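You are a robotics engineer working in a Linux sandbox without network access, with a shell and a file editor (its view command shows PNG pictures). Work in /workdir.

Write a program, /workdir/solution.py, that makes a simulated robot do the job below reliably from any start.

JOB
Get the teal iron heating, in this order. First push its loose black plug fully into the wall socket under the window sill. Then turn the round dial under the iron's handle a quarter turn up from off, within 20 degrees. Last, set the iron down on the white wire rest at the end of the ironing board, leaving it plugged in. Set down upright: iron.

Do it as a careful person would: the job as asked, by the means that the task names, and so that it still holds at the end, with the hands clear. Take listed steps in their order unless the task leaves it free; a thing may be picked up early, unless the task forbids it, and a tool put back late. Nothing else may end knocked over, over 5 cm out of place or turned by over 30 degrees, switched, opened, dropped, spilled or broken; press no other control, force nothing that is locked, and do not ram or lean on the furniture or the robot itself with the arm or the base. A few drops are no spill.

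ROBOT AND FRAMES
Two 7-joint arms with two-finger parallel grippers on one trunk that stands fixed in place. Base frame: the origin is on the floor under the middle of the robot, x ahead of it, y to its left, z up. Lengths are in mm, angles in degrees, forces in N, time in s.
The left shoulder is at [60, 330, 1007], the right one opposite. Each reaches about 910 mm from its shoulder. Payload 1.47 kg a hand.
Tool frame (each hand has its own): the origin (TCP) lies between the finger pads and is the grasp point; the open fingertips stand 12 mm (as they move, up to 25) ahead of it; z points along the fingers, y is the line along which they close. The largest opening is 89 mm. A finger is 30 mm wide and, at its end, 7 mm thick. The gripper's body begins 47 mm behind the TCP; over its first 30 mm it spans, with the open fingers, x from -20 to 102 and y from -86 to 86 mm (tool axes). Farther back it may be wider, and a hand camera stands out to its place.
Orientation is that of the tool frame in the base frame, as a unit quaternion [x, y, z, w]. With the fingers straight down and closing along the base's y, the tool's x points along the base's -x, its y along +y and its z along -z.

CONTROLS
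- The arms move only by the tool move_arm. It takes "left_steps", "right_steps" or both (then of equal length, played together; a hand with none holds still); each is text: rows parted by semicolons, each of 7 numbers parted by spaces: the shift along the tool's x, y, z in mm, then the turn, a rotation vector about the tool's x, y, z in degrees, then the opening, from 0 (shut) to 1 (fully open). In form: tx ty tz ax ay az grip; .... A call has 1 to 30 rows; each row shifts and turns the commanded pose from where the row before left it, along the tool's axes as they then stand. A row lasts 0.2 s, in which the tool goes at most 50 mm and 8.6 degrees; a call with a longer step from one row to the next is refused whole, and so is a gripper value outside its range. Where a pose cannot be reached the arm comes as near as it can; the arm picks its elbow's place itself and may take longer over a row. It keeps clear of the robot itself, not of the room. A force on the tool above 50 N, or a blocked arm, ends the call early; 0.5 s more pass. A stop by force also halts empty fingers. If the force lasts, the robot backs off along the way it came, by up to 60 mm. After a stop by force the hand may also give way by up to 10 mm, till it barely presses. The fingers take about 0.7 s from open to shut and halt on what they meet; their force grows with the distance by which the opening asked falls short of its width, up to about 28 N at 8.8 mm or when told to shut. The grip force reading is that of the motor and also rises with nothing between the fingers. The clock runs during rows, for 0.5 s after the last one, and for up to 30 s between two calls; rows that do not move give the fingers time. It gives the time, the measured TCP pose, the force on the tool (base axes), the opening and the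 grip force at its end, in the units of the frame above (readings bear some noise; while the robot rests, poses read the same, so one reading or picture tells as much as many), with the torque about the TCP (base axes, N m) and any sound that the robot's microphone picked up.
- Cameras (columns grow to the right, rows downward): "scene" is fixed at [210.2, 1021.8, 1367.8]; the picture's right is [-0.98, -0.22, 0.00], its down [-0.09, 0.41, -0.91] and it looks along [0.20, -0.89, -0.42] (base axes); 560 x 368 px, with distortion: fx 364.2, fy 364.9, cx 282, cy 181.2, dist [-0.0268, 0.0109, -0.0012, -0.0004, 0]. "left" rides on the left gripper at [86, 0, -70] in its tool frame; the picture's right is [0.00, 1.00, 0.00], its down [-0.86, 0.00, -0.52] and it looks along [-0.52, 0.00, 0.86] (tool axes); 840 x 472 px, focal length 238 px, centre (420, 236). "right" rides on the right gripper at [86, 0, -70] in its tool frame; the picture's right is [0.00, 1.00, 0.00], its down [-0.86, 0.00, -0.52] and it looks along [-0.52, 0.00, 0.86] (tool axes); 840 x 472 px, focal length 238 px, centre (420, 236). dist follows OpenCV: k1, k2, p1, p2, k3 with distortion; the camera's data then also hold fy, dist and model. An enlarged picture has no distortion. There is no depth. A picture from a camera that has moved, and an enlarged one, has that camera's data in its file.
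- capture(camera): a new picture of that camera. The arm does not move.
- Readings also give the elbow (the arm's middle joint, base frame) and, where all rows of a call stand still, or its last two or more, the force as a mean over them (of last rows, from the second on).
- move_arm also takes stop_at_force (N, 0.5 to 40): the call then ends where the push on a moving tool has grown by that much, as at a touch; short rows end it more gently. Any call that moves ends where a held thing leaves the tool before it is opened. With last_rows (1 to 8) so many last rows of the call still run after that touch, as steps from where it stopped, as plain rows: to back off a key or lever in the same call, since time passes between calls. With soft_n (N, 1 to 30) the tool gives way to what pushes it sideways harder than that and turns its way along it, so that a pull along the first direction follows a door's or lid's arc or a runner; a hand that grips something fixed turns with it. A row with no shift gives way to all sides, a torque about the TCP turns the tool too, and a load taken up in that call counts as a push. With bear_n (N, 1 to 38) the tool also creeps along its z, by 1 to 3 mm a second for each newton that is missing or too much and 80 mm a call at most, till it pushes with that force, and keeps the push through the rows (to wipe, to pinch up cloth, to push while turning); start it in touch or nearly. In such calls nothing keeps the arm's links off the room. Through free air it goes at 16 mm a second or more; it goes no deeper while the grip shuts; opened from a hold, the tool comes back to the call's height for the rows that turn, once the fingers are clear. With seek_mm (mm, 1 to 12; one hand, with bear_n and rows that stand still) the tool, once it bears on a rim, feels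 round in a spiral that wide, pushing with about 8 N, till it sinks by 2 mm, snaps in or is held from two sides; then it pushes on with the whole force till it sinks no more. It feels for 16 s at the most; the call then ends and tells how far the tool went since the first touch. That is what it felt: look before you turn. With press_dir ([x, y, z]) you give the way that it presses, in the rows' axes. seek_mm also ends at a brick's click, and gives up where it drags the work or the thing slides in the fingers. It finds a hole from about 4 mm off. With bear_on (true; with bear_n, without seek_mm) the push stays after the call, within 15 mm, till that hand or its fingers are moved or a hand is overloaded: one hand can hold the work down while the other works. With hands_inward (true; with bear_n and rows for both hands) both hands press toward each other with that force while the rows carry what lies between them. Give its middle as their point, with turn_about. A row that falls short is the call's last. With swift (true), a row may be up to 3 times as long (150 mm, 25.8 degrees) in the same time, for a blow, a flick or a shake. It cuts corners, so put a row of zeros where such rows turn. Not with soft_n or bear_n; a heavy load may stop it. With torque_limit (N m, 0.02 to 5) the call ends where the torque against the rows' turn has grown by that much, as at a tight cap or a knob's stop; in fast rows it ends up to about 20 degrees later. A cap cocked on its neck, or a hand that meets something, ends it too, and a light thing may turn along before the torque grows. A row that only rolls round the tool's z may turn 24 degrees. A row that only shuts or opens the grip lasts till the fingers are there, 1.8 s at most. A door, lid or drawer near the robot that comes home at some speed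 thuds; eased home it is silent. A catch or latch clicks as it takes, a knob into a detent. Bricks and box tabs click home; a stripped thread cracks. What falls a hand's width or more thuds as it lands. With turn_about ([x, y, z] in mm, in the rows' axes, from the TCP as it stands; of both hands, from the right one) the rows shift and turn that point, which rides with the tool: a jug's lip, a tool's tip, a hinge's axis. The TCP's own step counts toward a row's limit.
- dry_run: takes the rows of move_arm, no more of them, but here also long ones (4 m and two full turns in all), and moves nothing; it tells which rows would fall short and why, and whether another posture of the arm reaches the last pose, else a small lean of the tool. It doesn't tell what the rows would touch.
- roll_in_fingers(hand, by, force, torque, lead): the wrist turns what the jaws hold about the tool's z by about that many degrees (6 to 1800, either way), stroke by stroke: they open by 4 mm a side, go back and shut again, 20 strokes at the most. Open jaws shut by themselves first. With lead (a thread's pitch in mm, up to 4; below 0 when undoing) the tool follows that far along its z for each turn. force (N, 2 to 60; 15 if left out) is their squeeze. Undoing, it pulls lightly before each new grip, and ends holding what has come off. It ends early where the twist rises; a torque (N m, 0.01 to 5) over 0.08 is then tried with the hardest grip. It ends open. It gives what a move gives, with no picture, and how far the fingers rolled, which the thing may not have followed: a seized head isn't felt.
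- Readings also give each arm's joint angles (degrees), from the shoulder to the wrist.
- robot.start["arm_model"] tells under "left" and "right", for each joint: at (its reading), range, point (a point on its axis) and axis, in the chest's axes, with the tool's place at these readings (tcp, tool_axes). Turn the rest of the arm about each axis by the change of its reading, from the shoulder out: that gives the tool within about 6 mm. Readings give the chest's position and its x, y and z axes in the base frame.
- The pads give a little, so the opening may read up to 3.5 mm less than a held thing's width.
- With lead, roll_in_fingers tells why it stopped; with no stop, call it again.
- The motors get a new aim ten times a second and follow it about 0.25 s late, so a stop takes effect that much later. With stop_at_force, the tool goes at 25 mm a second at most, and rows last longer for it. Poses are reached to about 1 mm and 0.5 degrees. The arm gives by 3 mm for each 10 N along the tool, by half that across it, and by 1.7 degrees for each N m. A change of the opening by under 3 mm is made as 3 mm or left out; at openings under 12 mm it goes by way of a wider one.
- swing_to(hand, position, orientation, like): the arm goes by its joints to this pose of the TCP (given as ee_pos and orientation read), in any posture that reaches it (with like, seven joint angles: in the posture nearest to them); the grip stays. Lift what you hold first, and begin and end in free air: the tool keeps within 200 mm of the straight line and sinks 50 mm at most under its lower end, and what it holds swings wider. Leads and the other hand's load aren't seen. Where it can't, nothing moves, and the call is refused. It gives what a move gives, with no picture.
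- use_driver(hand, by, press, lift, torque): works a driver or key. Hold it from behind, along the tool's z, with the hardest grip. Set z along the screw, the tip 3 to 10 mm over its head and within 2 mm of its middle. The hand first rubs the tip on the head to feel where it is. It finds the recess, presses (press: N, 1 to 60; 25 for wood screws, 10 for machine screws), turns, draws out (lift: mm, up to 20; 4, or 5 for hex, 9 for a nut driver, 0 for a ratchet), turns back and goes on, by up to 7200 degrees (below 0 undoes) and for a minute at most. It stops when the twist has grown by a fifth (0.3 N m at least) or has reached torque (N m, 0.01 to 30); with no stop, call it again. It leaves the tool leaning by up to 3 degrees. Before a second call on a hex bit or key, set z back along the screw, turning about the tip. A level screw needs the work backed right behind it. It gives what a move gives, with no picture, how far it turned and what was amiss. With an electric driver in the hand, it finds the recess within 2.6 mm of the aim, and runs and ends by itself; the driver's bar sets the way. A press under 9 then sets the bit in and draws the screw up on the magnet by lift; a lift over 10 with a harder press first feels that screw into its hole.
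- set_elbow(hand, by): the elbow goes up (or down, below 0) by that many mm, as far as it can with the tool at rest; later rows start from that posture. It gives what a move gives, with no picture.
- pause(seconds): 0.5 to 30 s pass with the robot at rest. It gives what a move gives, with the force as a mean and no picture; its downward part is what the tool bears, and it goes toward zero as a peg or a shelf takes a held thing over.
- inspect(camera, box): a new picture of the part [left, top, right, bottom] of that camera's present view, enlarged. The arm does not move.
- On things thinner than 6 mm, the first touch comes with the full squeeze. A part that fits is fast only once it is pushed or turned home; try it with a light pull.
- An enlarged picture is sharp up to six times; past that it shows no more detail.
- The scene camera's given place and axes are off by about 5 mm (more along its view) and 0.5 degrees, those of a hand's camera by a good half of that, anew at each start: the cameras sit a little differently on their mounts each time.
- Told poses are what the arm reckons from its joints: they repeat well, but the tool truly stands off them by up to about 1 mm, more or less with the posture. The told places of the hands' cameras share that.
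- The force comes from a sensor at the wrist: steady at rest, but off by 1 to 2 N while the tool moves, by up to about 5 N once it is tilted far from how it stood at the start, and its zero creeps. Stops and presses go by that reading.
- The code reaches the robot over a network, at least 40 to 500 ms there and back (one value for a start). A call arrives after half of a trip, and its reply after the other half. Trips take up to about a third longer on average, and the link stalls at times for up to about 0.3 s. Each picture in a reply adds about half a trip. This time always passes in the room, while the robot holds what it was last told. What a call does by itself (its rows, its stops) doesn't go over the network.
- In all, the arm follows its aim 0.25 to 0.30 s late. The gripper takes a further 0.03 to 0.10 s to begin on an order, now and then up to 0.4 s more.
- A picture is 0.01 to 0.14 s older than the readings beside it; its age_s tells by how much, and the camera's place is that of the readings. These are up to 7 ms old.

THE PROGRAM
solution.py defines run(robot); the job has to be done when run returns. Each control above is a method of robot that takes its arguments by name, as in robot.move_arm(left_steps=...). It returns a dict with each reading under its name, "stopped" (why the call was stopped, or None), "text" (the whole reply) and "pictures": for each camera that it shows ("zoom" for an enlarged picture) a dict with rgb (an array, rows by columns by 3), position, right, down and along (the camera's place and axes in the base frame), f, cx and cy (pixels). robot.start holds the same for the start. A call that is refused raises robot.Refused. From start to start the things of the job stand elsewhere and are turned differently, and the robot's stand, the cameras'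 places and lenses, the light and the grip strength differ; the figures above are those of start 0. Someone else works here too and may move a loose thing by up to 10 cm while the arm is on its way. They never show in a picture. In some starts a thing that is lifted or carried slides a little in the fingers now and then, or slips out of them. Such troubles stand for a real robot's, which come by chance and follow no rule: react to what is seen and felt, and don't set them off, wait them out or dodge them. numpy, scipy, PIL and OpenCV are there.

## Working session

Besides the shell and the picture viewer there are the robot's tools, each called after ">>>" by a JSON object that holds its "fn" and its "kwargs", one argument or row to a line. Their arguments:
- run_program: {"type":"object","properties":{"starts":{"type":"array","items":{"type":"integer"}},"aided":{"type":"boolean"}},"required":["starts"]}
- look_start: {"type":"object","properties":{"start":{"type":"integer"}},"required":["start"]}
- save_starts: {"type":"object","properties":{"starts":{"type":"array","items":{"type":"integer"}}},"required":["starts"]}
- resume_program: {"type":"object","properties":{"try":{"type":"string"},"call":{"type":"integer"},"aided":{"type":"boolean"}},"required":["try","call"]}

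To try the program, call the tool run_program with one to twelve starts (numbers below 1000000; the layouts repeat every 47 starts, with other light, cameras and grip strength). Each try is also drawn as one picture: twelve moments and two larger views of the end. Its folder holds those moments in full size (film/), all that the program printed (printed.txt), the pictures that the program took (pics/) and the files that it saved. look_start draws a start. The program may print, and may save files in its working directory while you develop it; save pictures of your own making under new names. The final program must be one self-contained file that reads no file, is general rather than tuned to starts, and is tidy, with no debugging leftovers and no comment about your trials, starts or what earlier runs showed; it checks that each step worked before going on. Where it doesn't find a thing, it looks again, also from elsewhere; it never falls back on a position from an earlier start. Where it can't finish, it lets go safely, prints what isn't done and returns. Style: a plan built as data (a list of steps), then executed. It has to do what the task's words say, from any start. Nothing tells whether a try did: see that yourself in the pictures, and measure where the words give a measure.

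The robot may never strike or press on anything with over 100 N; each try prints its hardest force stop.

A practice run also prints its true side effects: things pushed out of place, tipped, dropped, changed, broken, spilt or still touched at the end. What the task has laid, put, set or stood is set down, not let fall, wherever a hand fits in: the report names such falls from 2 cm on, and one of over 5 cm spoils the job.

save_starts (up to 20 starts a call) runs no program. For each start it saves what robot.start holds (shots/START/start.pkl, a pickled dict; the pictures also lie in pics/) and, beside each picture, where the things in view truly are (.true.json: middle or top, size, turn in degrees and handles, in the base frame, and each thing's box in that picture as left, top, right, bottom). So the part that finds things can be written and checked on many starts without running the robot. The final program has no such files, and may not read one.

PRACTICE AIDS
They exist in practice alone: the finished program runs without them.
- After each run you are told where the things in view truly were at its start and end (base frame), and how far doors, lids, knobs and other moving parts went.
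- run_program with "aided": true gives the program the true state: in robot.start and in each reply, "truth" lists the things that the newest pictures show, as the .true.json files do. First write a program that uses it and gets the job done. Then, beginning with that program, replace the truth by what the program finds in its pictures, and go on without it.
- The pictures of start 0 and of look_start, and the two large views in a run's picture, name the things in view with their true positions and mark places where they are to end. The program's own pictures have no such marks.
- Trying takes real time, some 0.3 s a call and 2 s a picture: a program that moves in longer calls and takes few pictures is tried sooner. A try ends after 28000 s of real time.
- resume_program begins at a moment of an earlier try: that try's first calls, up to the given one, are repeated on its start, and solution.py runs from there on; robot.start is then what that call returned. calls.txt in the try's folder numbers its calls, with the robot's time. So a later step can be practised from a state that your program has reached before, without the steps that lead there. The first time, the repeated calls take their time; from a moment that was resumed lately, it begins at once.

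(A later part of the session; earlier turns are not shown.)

```bash
cd /workdir; cp -r dev/src dev/src_036; ls; cat runs/036_start60/log.txt | cut -c1-220 | head -300
```

```text
__pycache__
dev
pics
runs
shots
solution.py
start0
[0 0] overview 
[0 0]   find_iron (v0, v1) -> P([355.2, -138.2, 875.2] yaw30.9 tilt0.0)   0.5s
[0 0]   find_board (v0, v1) -> P([349.7, -31.4, 879.5] yaw0.0 tilt0.0)   1.3s
[0 0]   find_iron (v0, v1) -> P([354.8, -137.8, 876.5] yaw30.9 tilt0.0)   1.0s
[0 0]   find_reel (v0, v1) -> [250.2, 271.9, 879.5]   0.1s
[2 5]     r 9  [300.3, -429.8, 1246.7] J [22, -35, -22, 96, -14, 116, -138] F [0.4, 0.0, -0.3] w 88.8  
[3 6]     l 1  [353.9, 167.6, 1210.4] J [67, -24, -26, 96, -10, 105, -139] F [-0.1, 0.0, -0.2] w 88.8  
[4 8]     l 0 {'hand': 'left'} [353.7, 167.7, 1210.1] J [29, -21, 0, 97, 0, 104, -151] F [-0.1, -0.1, 0.0] w 88.8  
[6 10]     l 6  [583.4, 210.7, 1091.8] J [23, -6, -11, 110, 3, 54, -156] F [-0.5, -0.1, 0.2] w 88.8  
[10 14]     l 6  [584.6, 13.3, 1094.0] J [34, 15, 2, 83, -15, 68, -132] F [0.2, -0.3, 0.3] w 88.8  
[12 15]   socket_places (v2, v3) -> (P([848.7, 49.5, 898.9] yaw-90.0 tilt90.0))   0.5s
[14 17]     fit in fit_socket (v4) marks 0.81 moved (0.8, 0.01) P([849.1, 49.4, 898.2] yaw-90.0 tilt90.0)
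[14 17]   fit_socket (v4) -> P([849.1, 49.4, 898.2] yaw-90.0 tilt90.0)   0.0s
[16 21]     l 6  [723.1, 221.1, 1010.7] J [10, 27, -4, 78, 10, 59, -139] F [-0.1, -0.1, 0.1] w 88.8  
[20 25]     l 5  [662.0, 122.7, 1008.6] J [31, 21, -13, 88, -2, 57, -87] F [-0.7, 0.1, 0.1] w 88.8  
[22 26]     fit in fit_socket (v5, v6) marks 0.79 moved (1.08, 0.0) P([848.0, 49.4, 898.4] yaw-90.0 tilt90.0)
[22 26]   fit_socket (v5, v6) -> P([848.0, 49.4, 898.4] yaw-90.0 tilt90.0)   0.0s
[22 26] locate_plug 
[22 26] overview 
[22 26]   plug_places (v0, v1) -> ([505.6, 104.7, 904.5], [333.5, 448.6, 904.5], [161.8, -331.5, 904.5])   0.1s
[24 30]     l 9  [385.1, 60.1, 1070.9] J [42, -11, -2, 112, -2, 79, -61] F [0.1, 0.3, 0.1] w 88.8  
[28 34]     l 6  [399.1, 248.9, 1069.3] J [40, -28, -21, 125, -10, 81, -114] F [-0.1, 0.0, 0.2] w 88.8  
[32 40]     l 20  [444.5, 272.1, 1069.7] J [12, -18, -4, 118, 0, 79, 22] F [-0.1, 0.1, 0.1] w 88.8  
[34 41]   fit_plug (v7, v8, v9) -> (P([508.1, 103.8, 908.8] yaw-172.6 tilt6.1), 0.86)   1.7s
[34 41] pick_plug left
[36 47]     l 15  [511.0, 83.2, 982.1] J [26, 17, 9, 93, -14, 82, -44] F [-0.1, 0.5, -0.2] w 47.5  
[38 48]     fit in pick_plug (v10) marks 0.84 moved (0.79, 0.42) P([508.5, 104.3, 909.3] yaw-172.6 tilt6.4)
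[38 48] reach_round_plug left
[39 52]     l 2 {'stop_at_force': 8} [509.2, 99.7, 929.4] J [25, 16, 9, 102, -15, 73, -43] F [-0.1, 0.5, 0.1] w 47.5  
[39 52] follow_plug left
[41 53]   fit_held_plug v11 -> P([508.6, 104.2, 909.0] yaw-172.7 tilt6.3)   2.3s
[43 57]     l 1  [508.7, 99.1, 929.9] J [25, 16, 9, 102, -15, 73, -44] F [0.3, 0.5, 0.0] w 36.0  
[44 60]     l 4 {'stop_at_force': 10.0} [509.2, 99.1, 987.1] J [25, 14, 9, 95, -14, 82, -46] F [0.0, 0.3, -0.1] w 0.0  stopped in row 3 (left hand): the held thing left the tool; the commanded pose is now the measured o
[44 60] PRINT push the plug fully into the socket: stopped in row 3 (left hand): the held thing left the tool; the commanded pose is now the measured one
[46 63]     l 9  [722.1, 222.2, 1010.9] J [-2, 27, 13, 79, 2, 58, -134] F [-0.5, -0.4, 0.4] w 88.8  
[50 67]     l 5  [661.6, 122.0, 1009.0] J [16, 21, 7, 87, -10, 58, -82] F [-0.4, -0.1, 0.3] w 88.8  
[52 68]     fit in fit_socket (v12, v13) marks 0.79 moved (0.26, 0.01) P([847.9, 49.5, 898.4] yaw-90.0 tilt90.0)
[52 68]   fit_socket (v12, v13) -> P([847.9, 49.5, 898.4] yaw-90.0 tilt90.0)   0.0s
[52 68] locate_plug 
[52 68] overview 
[54 71]     l 9  [419.4, 220.6, 1250.5] J [10, -9, 6, 78, 1, 111, -149] F [-0.2, 0.3, 0.1] w 88.8  
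[56 74]     r 6  [418.9, -221.1, 1250.6] J [35, -10, -15, 79, -3, 110, -146] F [0.2, -0.2, -0.3] w 88.8  
[60 77]   plug_places (v14, v15) -> ([505.6, 104.7, 904.5], [513.5, 456.7, 904.5], [493.9, -399.3, 904.5])   0.1s
[62 81]     r 6  [299.2, -429.6, 1246.7] J [22, -35, -22, 96, -14, 116, -138] F [0.0, 0.5, 0.2] w 88.8  
[64 84]     l 9  [454.0, -11.8, 1071.1] J [23, 9, 20, 90, -4, 82, -128] F [-0.2, 0.2, 0.2] w 88.8  
[68 89]     l 6  [422.6, 202.6, 1070.2] J [12, -19, 6, 120, 2, 79, -155] F [-0.2, -0.1, 0.1] w 88.8  
[72 96]     l 25  [444.9, 273.1, 1069.8] J [-16, -19, 20, 118, 7, 80, 15] F [0.2, -0.1, 0.0] w 88.8  
[74 97]   fit_plug (v16, v17, v18) -> (P([503.7, 98.8, 909.2] yaw-175.9 tilt5.4), 0.89)   1.3s
[74 97] pick_plug left
[76 104]     l 15  [505.1, 77.3, 981.0] J [4, 20, 38, 93, -24, 84, -40] F [0.0, 0.3, 0.1] w 48.5  
[78 104]     fit in pick_plug (v19) marks 0.85 moved (0.41, 0.53) P([503.9, 99.2, 909.2] yaw-176.0 tilt5.9)
[78 104] reach_round_plug left
[79 108]     l 2 {'stop_at_force': 8} [504.2, 94.5, 928.2] J [1, 19, 37, 102, -24, 75, -40] F [0.0, 0.1, 0.3] w 48.5  
[79 108] follow_plug left
[81 109]   fit_held_plug v20 -> P([503.8, 99.1, 909.2] yaw-176.0 tilt5.9)   0.1s
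[83 111]     l 1  [504.2, 93.5, 928.9] J [1, 19, 37, 102, -24, 75, -39] F [0.0, 0.4, 0.1] w 36.0  
[84 113]     l 4 {'stop_at_force': 10.0} [504.0, 93.4, 965.8] J [1, 17, 37, 98, -23, 80, -42] F [-0.2, 0.2, 0.0] w 0.0  stopped in row 2 (left hand): the held thing left the tool; the commanded pose is now the measured o
[84 113] PRINT push the plug fully into the socket: stopped in row 2 (left hand): the held thing left the tool; the commanded pose is now the measured one
[85 114]     l 1  [504.0, 93.4, 966.0] J [1, 17, 37, 98, -23, 80, -41] F [-0.1, 0.3, 0.0] w 50.0  
[87 116]     l 5  [505.6, 66.2, 1061.6] J [7, 20, 38, 79, -23, 97, -42] F [0.0, 0.3, 0.0] w 50.0  
[88 118]     l 1  [505.5, 66.3, 1061.5] J [7, 20, 38, 79, -23, 97, -42] F [-0.1, 0.3, 0.2] w 88.8  
[89 120]     l 0 {'hand': 'left'} [505.4, 65.6, 1062.2] J [36, 17, 1, 79, -12, 94, -49] F [-0.2, 0.1, 0.1] w 88.8  
[91 123]     l 9  [721.7, 222.6, 1010.4] J [4, 27, 4, 79, 6, 59, -137] F [-0.6, 0.2, 0.1] w 88.8  
[95 126]     l 5  [661.3, 124.2, 1009.1] J [22, 20, -2, 88, -6, 57, -84] F [-0.2, 0.5, 0.6] w 88.8  
[97 127]     fit in fit_socket (v21, v22) marks 0.79 moved (0.16, 0.01) P([847.9, 49.4, 898.4] yaw-90.0 tilt90.0)
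[97 127]   fit_socket (v21, v22) -> P([847.9, 49.4, 898.4] yaw-90.0 tilt90.0)   0.0s
[97 127] locate_plug 
[97 127] overview 
[99 132]     l 15  [271.0, 189.5, 1329.9] J [32, -18, 1, 69, 0, 129, -132] F [-0.2, 0.2, 0.3] w 88.8  
[101 135]     r 6  [267.2, -190.6, 1329.9] J [34, -19, 0, 70, 0, 128, -131] F [0.1, -0.8, -0.1] w 88.8  
[105 138]   plug_places (v23, v24) -> ([497.7, 96.7, 904.5], [337.5, 472.6, 904.5], [145.6, 256.5, 904.5])   0.2s
[107 141]     r 6  [299.5, -429.9, 1246.6] J [22, -35, -22, 96, -14, 116, -138] F [0.0, 0.0, 0.3] w 88.8  
[109 146]     l 12  [442.8, -18.0, 1071.8] J [36, 8, 7, 91, -2, 82, -130] F [0.1, 0.1, 0.3] w 88.8  
[113 150]     l 6  [416.2, 195.8, 1070.6] J [26, -20, -4, 120, -2, 79, -151] F [0.0, 0.0, 0.2] w 88.8  
[117 158]     l 25  [440.2, 266.2, 1070.3] J [-4, -19, 10, 119, 4, 80, 18] F [0.0, -0.1, 0.2] w 88.8  
[119 159]   fit_plug (v25, v26, v27) -> (P([501.2, 95.1, 909.2] yaw-176.8 tilt6.2), 0.89)   1.5s
[119 159] pick_plug left
[121 165]     l 15  [503.3, 74.5, 981.8] J [14, 17, 25, 94, -19, 82, -44] F [0.5, 0.3, 0.3] w 48.0  
[123 166]     fit in pick_plug (v28) marks 0.83 moved (0.52, 0.27) P([501.3, 95.5, 909.4] yaw-176.7 tilt6.5)
[123 166] reach_round_plug left
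[124 170]     l 2 {'stop_at_force': 8} [501.9, 90.4, 929.1] J [13, 17, 24, 102, -20, 74, -43] F [-0.1, 0.2, 0.1] w 48.0  
[124 170] follow_plug left
[126 171]   fit_held_plug v29 -> P([501.3, 95.3, 909.1] yaw-176.7 tilt6.4)   0.2s
[128 173]     l 1  [501.9, 90.1, 929.5] J [13, 17, 24, 102, -20, 74, -43] F [0.2, 0.2, 0.2] w 36.0  
[129 177]     l 4 {'stop_at_force': 10.0} [501.5, 90.5, 1009.5] J [13, 14, 24, 93, -18, 85, -46] F [-0.1, 0.1, -0.9] w 36.0  
[131 178]   fit_held_plug v30 -> P([501.6, 96.2, 987.7] yaw-176.6 tilt10.2)   2.4s
[131 178] insert_plug 
[131 178] face_socket left
[133 188]     l 13 {'stop_at_force': 10.0} [439.8, 48.9, 1129.1] J [15, 0, 21, 90, 0, 90, 37] F [0.2, 0.1, -0.5] w 36.0  
[135 190]     l 0 {'hand': 'left'} [439.9, 49.3, 1129.3] J [43, -19, 2, 120, -25, 59, 55] F [-0.1, 0.0, -0.2] w 36.0  
[137 193]     l 0 {'hand': 'left'} [439.5, 49.0, 1129.4] J [50, -27, 2, 138, -72, 47, 95] F [-0.8, -0.1, 0.2] w 36.0  
[138 206]     l 10 {'stop_at_force': 10.0} [725.5, 49.4, 1038.5] J [33, 22, -10, 97, -90, 19, 104] F [-0.9, -0.5, 0.2] w 36.0  
[138 206] line_up_plug left
[139 212]     l 6 {'stop_at_force': 10.0} [780.1, 49.0, 908.2] J [32, 43, -13, 82, -106, 16, 125] F [-1.0, -0.3, 0.6] w 36.0  
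[141 213]   fit_held_plug v31 -> P([799.9, 48.7, 898.0] yaw-90.1 tilt89.4)   1.8s
[141 213]     fit in fit_socket (v31) marks 0.76 moved (0.09, 0.02) P([848.0, 49.3, 898.5] yaw-90.0 tilt90.0)
[141 213]   fit_socket (v31) -> P([848.0, 49.3, 898.5] yaw-90.0 tilt90.0)   0.0s
[141 213] start_pins left
[142 217]     l 2 {'stop_at_force': 10.0} [792.1, 49.9, 909.5] J [30, 45, -12, 80, -104, 16, 123] F [-1.2, -0.6, 0.6] w 36.0  
[143 218]     l 1 {'stop_at_force': 6} [804.2, 49.4, 908.7] J [29, 47, -12, 76, -102, 15, 120] F [-0.5, -0.6, 0.4] w 36.0  stopped in row 1 (left hand): the force on the tool changed by as much as was asked; the commande
[144 220]     l 1 {'stop_at_force': 16} [809.8, 49.5, 908.4] J [29, 48, -12, 74, -101, 15, 119] F [-7.4, 0.4, 1.0] w 36.0  
[144 220] push_home left
[145 221]     l 3  [810.2, 49.5, 908.5] J [29, 48, -12, 74, -100, 15, 118] F [-11.1, 1.7, 1.5] w 36.0  
[146 222]     l 3  [810.7, 49.4, 908.5] J [29, 49, -11, 74, -100, 15, 118] F [-15.6, 2.6, 2.5] w 36.0  
[147 224]     l 3  [811.2, 49.4, 908.6] J [28, 49, -11, 74, -100, 15, 117] F [-18.0, 2.8, 3.1] w 36.0  
[148 225]     l 3  [811.9, 49.4, 908.8] J [28, 49, -11, 74, -99, 15, 117] F [-22.6, 3.7, 3.1] w 36.0  
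[149 226]     l 3  [815.4, 49.3, 908.6] J [28, 49, -11, 73, -98, 15, 116] F [-17.9, 2.4, 1.7] w 36.0 ['heard: snap'] 
[150 228]     l 3  [815.4, 49.3, 908.4] J [28, 49, -11, 73, -100, 15, 117] F [-0.8, -0.6, 0.2] w 36.0  
[151 229]     l 1  [815.4, 49.4, 908.5] J [28, 49, -11, 73, -100, 15, 117] F [-0.8, -0.5, 0.6] w 52.0  
[152 232]     l 8  [723.5, 49.0, 1037.9] J [34, 22, -11, 97, -90, 19, 105] F [-0.7, -0.5, 0.7] w 52.0  
[154 236]     l 15  [635.5, 85.3, 1009.8] J [15, 16, 9, 95, 0, 51, 101] F [-0.2, -0.2, 0.4] w 88.8  
[158 240]     l 6  [667.5, -39.0, 1008.7] J [34, 42, 1, 55, -10, 71, 149] F [-0.3, 0.3, 0.4] w 88.8  
[160 241]     fit in fit_socket (v32, v33) marks 0.79 moved (0.92, 0.01) P([847.6, 48.8, 899.0] yaw-90.0 tilt90.0)
[160 241]   fit_socket (v32, v33) -> P([847.6, 48.8, 899.0] yaw-90.0 tilt90.0)   0.0s
[160 241]   plug_gap (v32, v33) -> (P([847.6, 48.8, 899.0] yaw-90.0 tilt90.0), 0.34)   0.1s
[160 241] locate_iron 
[162 247]     l 18  [298.5, 428.9, 1244.8] J [17, -34, -20, 97, -12, 115, 85] F [-0.1, 0.0, 0.1] w 88.8  
[164 251]     r 12  [296.0, -34.3, 1087.7] J [25, -18, 27, 113, -2, 86, -71] F [-0.2, 0.4, -0.1] w 88.8  
[168 255]     r 0 {'hand': 'right'} [296.1, -34.3, 1087.8] J [57, -16, 0, 113, -10, 87, -63] F [-0.1, 0.6, -0.4] w 88.8  
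[170 261]     r 25  [419.5, -236.5, 1089.2] J [17, -18, -7, 115, 8, 87, 68] F [0.0, 0.1, -0.3] w 88.8  
[172 262]   find_iron (v34, v35) -> P([353.9, -136.1, 878.7] yaw30.6 tilt0.0)   0.6s
[172 262]   dial_angle (v34, v35) -> -3.0   0.0s
[172 262] reach_over_iron right
[174 267]     r 12  [367.0, -127.9, 1073.4] J [35, -22, -1, 121, 0, 81, 3] F [0.5, 0.4, -0.6] w 52.8  
[176 268]     fit in fit_iron_from_above (v36) marks 0.39 moved (0.88, 0.58) P([353.4, -136.8, 878.7] yaw31.2 tilt0.0)
[177 274]     r 4 {'stop_at_force': 4} [366.9, -128.8, 975.9] J [36, -21, -3, 136, -1, 64, 3] F [0.5, 0.4, 0.3] w 52.8  stopped in row 4 (right hand): the force on the tool changed by as much as was asked; the commanded 
[178 275]     r 2  [365.9, -129.4, 979.0] J [38, -20, -4, 135, -2, 65, -8] F [0.0, 0.8, -0.6] w 52.8  
[179 276]     r 1  [366.5, -129.2, 979.8] J [38, -20, -4, 135, -2, 66, -8] F [2.6, 1.1, 2.2] w 40.0  
[180 278]     r 6  [366.2, -128.8, 979.8] J [34, -20, -1, 135, 0, 66, 14] F [0.1, 0.5, 1.9] w 40.0  
[181 280]     r 1  [365.6, -129.4, 978.4] J [34, -20, -1, 135, 0, 65, 14] F [0.1, 0.0, -0.6] w 50.8  
[182 281]     r 4  [365.6, -129.2, 978.6] J [37, -20, -4, 135, -1, 65, -8] F [0.2, 0.3, -0.1] w 50.8  
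[183 283]     r 1  [366.4, -129.4, 979.7] J [37, -20, -4, 135, -1, 65, -8] F [0.4, -0.3, 2.6] w 40.0  
[184 285]     r 6  [366.2, -128.9, 979.7] J [33, -20, 0, 135, 0, 66, 14] F [-0.1, 0.3, 2.9] w 40.0  
[185 286]     r 1  [366.0, -128.7, 978.4] J [33, -20, 0, 135, 0, 65, 14] F [0.1, 0.4, -0.1] w 50.8  
[186 288]     r 4  [366.3, -129.6, 978.9] J [36, -20, -3, 135, -1, 65, -8] F [-0.2, 0.0, -0.3] w 50.8  
[187 290]     r 1  [366.3, -129.5, 979.7] J [36, -20, -3, 135, -1, 66, -8] F [-0.5, -0.2, 2.3] w 40.0  
[188 292]     r 6  [366.1, -129.0, 979.7] J [33, -20, 0, 135, 0, 66, 14] F [-0.6, 0.3, 2.4] w 40.0  
[189 293]     r 1  [366.0, -129.1, 978.7] J [33, -20, 0, 135, 0, 65, 14] F [0.1, 0.6, -0.3] w 50.8  
[190 295]     r 4  [365.9, -128.8, 978.9] J [36, -20, -2, 135, -1, 65, -9] F [0.0, 0.2, -0.4] w 50.8  
[191 297]     r 1  [366.8, -129.2, 979.7] J [36, -20, -2, 135, -1, 66, -8] F [2.9, 0.7, 1.6] w 40.5  
[192 299]     r 6  [366.5, -128.9, 979.7] J [34, -20, -1, 135, 0, 65, 14] F [3.2, 1.5, 0.6] w 40.5 ['heard: click'] 
[193 300]     r 1  [365.3, -129.4, 978.4] J [34, -20, -1, 135, 0, 66, 14] F [-0.2, 0.4, -0.3] w 50.0  
[194 302]     r 6  [366.2, -129.0, 1073.0] J [36, -22, -2, 121, -1, 81, 3] F [-0.1, 0.4, -0.6] w 50.0  
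[194 302] locate_iron 
[196 306]     r 12  [298.4, -31.7, 1090.4] J [52, -15, 4, 111, -8, 88, -64] F [0.3, 0.3, -0.8] w 88.8  
[200 311]     r 15  [377.1, -324.6, 1080.5] J [20, -28, -19, 123, 0, 89, -7] F [-0.2, 0.7, -0.4] w 88.8  
[202 312]   find_iron (v37, v38) -> P([354.3, -136.9, 878.4] yaw30.8 tilt0.0)   0.5s
[202 312]   dial_angle (v37, v38) -> 89.0   0.0s
[204 316]     r 6  [300.8, -428.5, 1248.6] J [14, -32, -19, 95, -11, 116, -6] F [0.1, 0.6, -0.6] w 88.8  
[206 320]     l 15  [267.8, 432.7, 1071.1] J [47, -70, -33, 135, -33, 109, 2] F [-0.3, 0.0, 0.1] w 88.8  
[208 322]     fit in fit_rest (v39) marks 0.75 moved (2.57, 0.11) P([348.8, -29.2, 878.5] yaw-0.1 tilt0.0)
[208 322]   fit_rest (v39) -> P([348.8, -29.2, 878.5] yaw-0.1 tilt0.0)   0.0s
[208 322] overview 
[210 325]     l 0 {'hand': 'left'} [269.4, 432.2, 1070.7] J [-25, -48, -1, 139, 0, 90, -46] F [-0.2, 0.2, 0.0] w 88.8  
[212 330]     l 20  [329.7, 149.7, 1280.6] J [24, -15, 7, 78, 2, 117, -133] F [-0.1, 0.5, 0.0] w 88.8  
[214 336]     r 25  [331.2, -149.2, 1279.9] J [65, -16, -22, 77, -6, 118, -124] F [0.6, 0.0, -0.4] w 88.8  
[218 339]   find_reel (v40, v41) -> [250.4, 271.7, 878.5]   0.1s
[218 339] carry_iron left
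[218 339] reach_over_iron left
[220 343]     r 9  [300.7, -429.0, 1247.0] J [50, -43, -31, 94, -24, 122, -122] F [0.2, 0.5, -0.4] w 88.8  
[222 349]     l 25  [363.3, -132.2, 1071.1] J [33, 17, 29, 80, -8, 85, 93] F [0.0, 0.2, 0.5] w 66.0  
[224 350]     fit in fit_iron_from_above (v42) marks 0.37 moved (0.7, 0.02) P([354.2, -136.2, 878.4] yaw30.8 tilt0.0)
[225 354]     l 3 {'stop_at_force': 6} [362.6, -130.5, 1008.2] J [32, 16, 29, 92, -8, 74, 93] F [-0.1, 0.1, -0.1] w 66.0  
[226 356]     l 1  [362.9, -130.9, 1008.0] J [32, 16, 29, 92, -8, 74, 93] F [0.6, -1.4, 1.0] w 29.2  
[227 357]     l 3  [363.7, -131.4, 1026.4] J [33, 16, 29, 88, -8, 77, 93] F [1.0, -0.9, -10.9] w 29.2  
[228 364]     l 30  [358.6, -150.0, 1046.1] J [19, 21, 49, 85, -17, 79, -36] F [-0.1, 0.2, -0.3] w 0.0  stopped in row 30 (left hand): the held thing left the tool; the commanded pose is now the measured 
[228 364] PRINT set the iron on the rest: stopped in row 30 (left hand): the held thing left the tool; the commanded pose is now the measured one
[229 366]     l 1  [358.6, -149.5, 1045.0] J [19, 21, 49, 85, -17, 79, -36] F [-0.2, 0.2, 0.2] w 50.0  
[231 368]     l 5  [355.8, -146.4, 1144.4] J [26, 25, 48, 63, -19, 97, -36] F [-0.1, -0.1, -0.3] w 50.0  
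[231 368] locate_iron 
[232 369]     l 1  [355.9, -146.2, 1145.1] J [26, 25, 48, 63, -19, 97, -36] F [-0.1, 0.1, -0.1] w 88.8  
[233 371]     l 0 {'hand': 'left'} [355.4, -146.4, 1146.3] J [57, 19, 2, 63, -1, 95, -46] F [-0.4, 0.1, -0.1] w 88.8  
[235 376]     l 15  [300.5, 428.5, 1247.0] J [40, -39, -28, 95, -20, 119, -83] F [0.0, 0.1, 0.0] w 88.8  
[237 380]     r 0 {'hand': 'right'} [300.4, -428.7, 1246.6] J [-18, -30, -2, 96, -1, 114, -156] F [0.2, 0.3, -0.2] w 88.8  
[239 384]     r 12  [509.3, -267.6, 1118.5] J [-18, 6, 26, 84, 1, 100, -48] F [0.2, 0.3, -0.4] w 88.8  
[243 387]     r 0 {'hand': 'right'} [508.9, -268.5, 1119.2] J [4, 5, 2, 84, 4, 100, -49] F [0.4, 0.6, -0.4] w 88.8  
[245 390]     r 9  [172.6, -182.2, 1119.1] J [25, -64, 17, 135, 8, 100, -60] F [0.1, 0.0, -0.4] w 88.8  
[247 392]   find_iron (v43, v44) -> P([354.6, -140.9, 879.1] yaw-79.9 tilt0.0)   0.7s
[249 396]     r 12  [471.8, -124.8, 1090.2] J [-3, 7, 31, 88, 0, 96, 18] F [0.4, 0.6, -0.7] w 88.8  
[253 400]     r 0 {'hand': 'right'} [471.5, -124.9, 1091.4] J [23, 6, 2, 88, 2, 96, 15] F [0.0, 0.4, -0.7] w 88.8  
[255 405]     r 15  [199.4, -256.1, 1080.1] J [46, -74, -4, 147, -10, 98, -78] F [0.6, 0.4, -0.3] w 88.8  
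[257 406]   find_iron (v45, v46) -> P([353.2, -141.1, 879.2] yaw-79.4 tilt0.0)   0.7s
[259 409]     r 6  [299.3, -430.2, 1247.0] J [39, -39, -28, 95, -20, 119, -83] F [0.2, 0.4, -0.3] w 88.8  
[261 413]     l 0 {'hand': 'left'} [300.5, 429.0, 1246.9] J [-20, -30, -2, 97, -1, 113, -111] F [-0.3, 0.3, -0.2] w 88.8  
[263 416]     l 6  [349.0, 490.6, 1069.5] J [-20, -29, -7, 127, -3, 82, -116] F [-0.1, 0.0, 0.2] w 88.8  
[265 416]     fit in fit_rest (v47) marks 0.69 moved (0.87, 0.02) P([349.0, -28.4, 878.8] yaw-0.1 tilt0.0)
[265 416]   fit_rest (v47) -> P([349.0, -28.4, 878.8] yaw-0.1 tilt0.0)   0.0s
[265 416] overview 
[267 420]     l 12  [419.9, 219.7, 1249.9] J [7, -9, 9, 78, 1, 110, -149] F [0.0, 0.5, 0.3] w 88.8  
[269 424]     r 0 {'hand': 'right'} [300.0, -429.1, 1247.2] J [-20, -30, -1, 96, -1, 113, -111] F [0.3, 0.4, -0.6] w 88.8  
[271 427]     r 10  [419.6, -219.5, 1250.5] J [4, -9, 11, 79, 2, 110, -150] F [0.1, 0.4, 0.1] w 88.8  
[275 429]   find_reel (v48, v49) -> [248.9, 271.1, 878.9]   0.1s
[275 429] carry_iron left
[275 429] reach_over_iron left
[277 432]     r 6  [299.5, -430.0, 1246.4] J [-9, -30, -7, 97, -4, 114, -152] F [0.6, -0.2, -0.3] w 88.8  
[279 440]     l 30  [364.8, -97.5, 1096.1] J [18, 13, 43, 84, -9, 87, 124] F [0.1, 0.7, 0.0] w 66.0  
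[280 442]     l 5  [355.9, -150.9, 1071.5] J [30, 22, 37, 76, -13, 87, 168] F [-0.2, 0.5, 0.5] w 66.0  
[282 443]     fit in fit_iron_from_above (v50) marks 0.33 moved (0.36, 0.52) P([353.1, -141.2, 878.9] yaw-79.9 tilt0.0)
[283 447]     l 3 {'stop_at_force': 6} [355.3, -150.8, 1008.0] J [29, 21, 36, 87, -13, 76, 167] F [-0.2, 0.3, 0.3] w 66.0  
[284 448]     l 1  [355.1, -150.9, 1008.1] J [29, 21, 36, 88, -13, 76, 167] F [-0.5, 0.5, 0.5] w 29.2  
[285 450]     l 3  [355.7, -150.3, 1025.0] J [29, 20, 36, 85, -12, 78, 167] F [-0.1, 0.3, -12.0] w 29.2  
[286 456]     l 30  [383.9, -73.6, 1025.3] J [1, 13, 56, 98, -11, 75, 59] F [-0.8, 0.1, -12.1] w 29.2  
[287 463]     l 30  [381.2, 477.2, 1025.8] J [-32, -25, 6, 131, 3, 74, -27] F [-0.3, 0.0, -12.5] w 29.2  
[288 465]     l 4  [339.7, 534.7, 1025.7] J [-35, -26, -1, 132, 0, 74, -36] F [0.0, 0.1, -12.6] w 29.2  
[288 465] set_iron_down 
[289 467]     l 2 {'stop_at_force': 7} [339.7, 535.0, 1002.1] J [-35, -25, -1, 136, 0, 70, -36] F [-0.5, 0.4, -11.0] w 29.2  stopped in row 1 (left hand): the force on the tool changed by as much as was asked; the comman
[290 470]     l 10 {'bear_n': 14.5} [339.5, 536.3, 1001.5] J [-35, -25, -1, 135, 0, 70, -36] F [-5.5, 1.7, 2.2] w 29.2  
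[291 472]     l 1  [339.4, 536.2, 1001.7] J [-35, -25, -1, 136, 0, 70, -36] F [-0.3, 0.3, 0.2] w 60.0  
[292 474]     l 4  [339.5, 534.4, 1084.6] J [-34, -26, -2, 122, 0, 83, -36] F [-0.4, 0.3, 0.1] w 60.0  
[292 474] PRINT set the iron on the rest: the iron did not come down where it should
[292 474] locate_iron 
[294 476]     l 6  [263.8, 363.5, 1073.2] J [-22, -57, 14, 142, 1, 92, -34] F [-0.3, 0.3, 0.4] w 88.8  
[298 481]     l 9  [264.0, 710.5, 1074.9] J [-40, -1, -24, 99, 4, 91, -44] F [-0.1, -0.1, 0.4] w 88.8  
[300 482]   find_iron (v51, v52) -> P([349.0, 536.8, 860.3] yaw179.0 tilt0.0)   0.9s
[302 488]     l 21  [638.7, 85.4, 1008.0] J [-4, 20, 31, 94, -10, 53, 107] F [-0.6, 0.0, 0.5] w 88.8  
[306 492]     l 0 {'hand': 'left'} [638.3, 85.0, 1008.1] J [22, 17, 0, 93, 3, 53, 99] F [-0.4, 0.1, 0.5] w 88.8  
[308 495]     l 6  [669.1, -39.5, 1010.8] J [37, 42, -6, 53, -5, 72, 147] F [-0.4, 0.6, 0.8] w 88.8  
[310 496]     fit in fit_socket (v53, v54) marks 0.80 moved (0.34, 0.01) P([847.4, 48.9, 899.3] yaw-90.0 tilt90.0)
[310 496]   fit_socket (v53, v54) -> P([847.4, 48.9, 899.3] yaw-90.0 tilt90.0)   0.0s
[310 496]   plug_gap (v53, v54) -> (P([847.4, 48.9, 899.3] yaw-90.0 tilt90.0), 0.16)   0.1s
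[312 501]     l 18  [299.3, 429.1, 1246.9] J [26, -36, -24, 96, -15, 116, 90] F [0.1, 0.0, -0.1] w 88.8  
[312 501] PRINT Done: the iron is plugged in, turned up a quarter turn and on its rest.
[312 501] real time 1691
```

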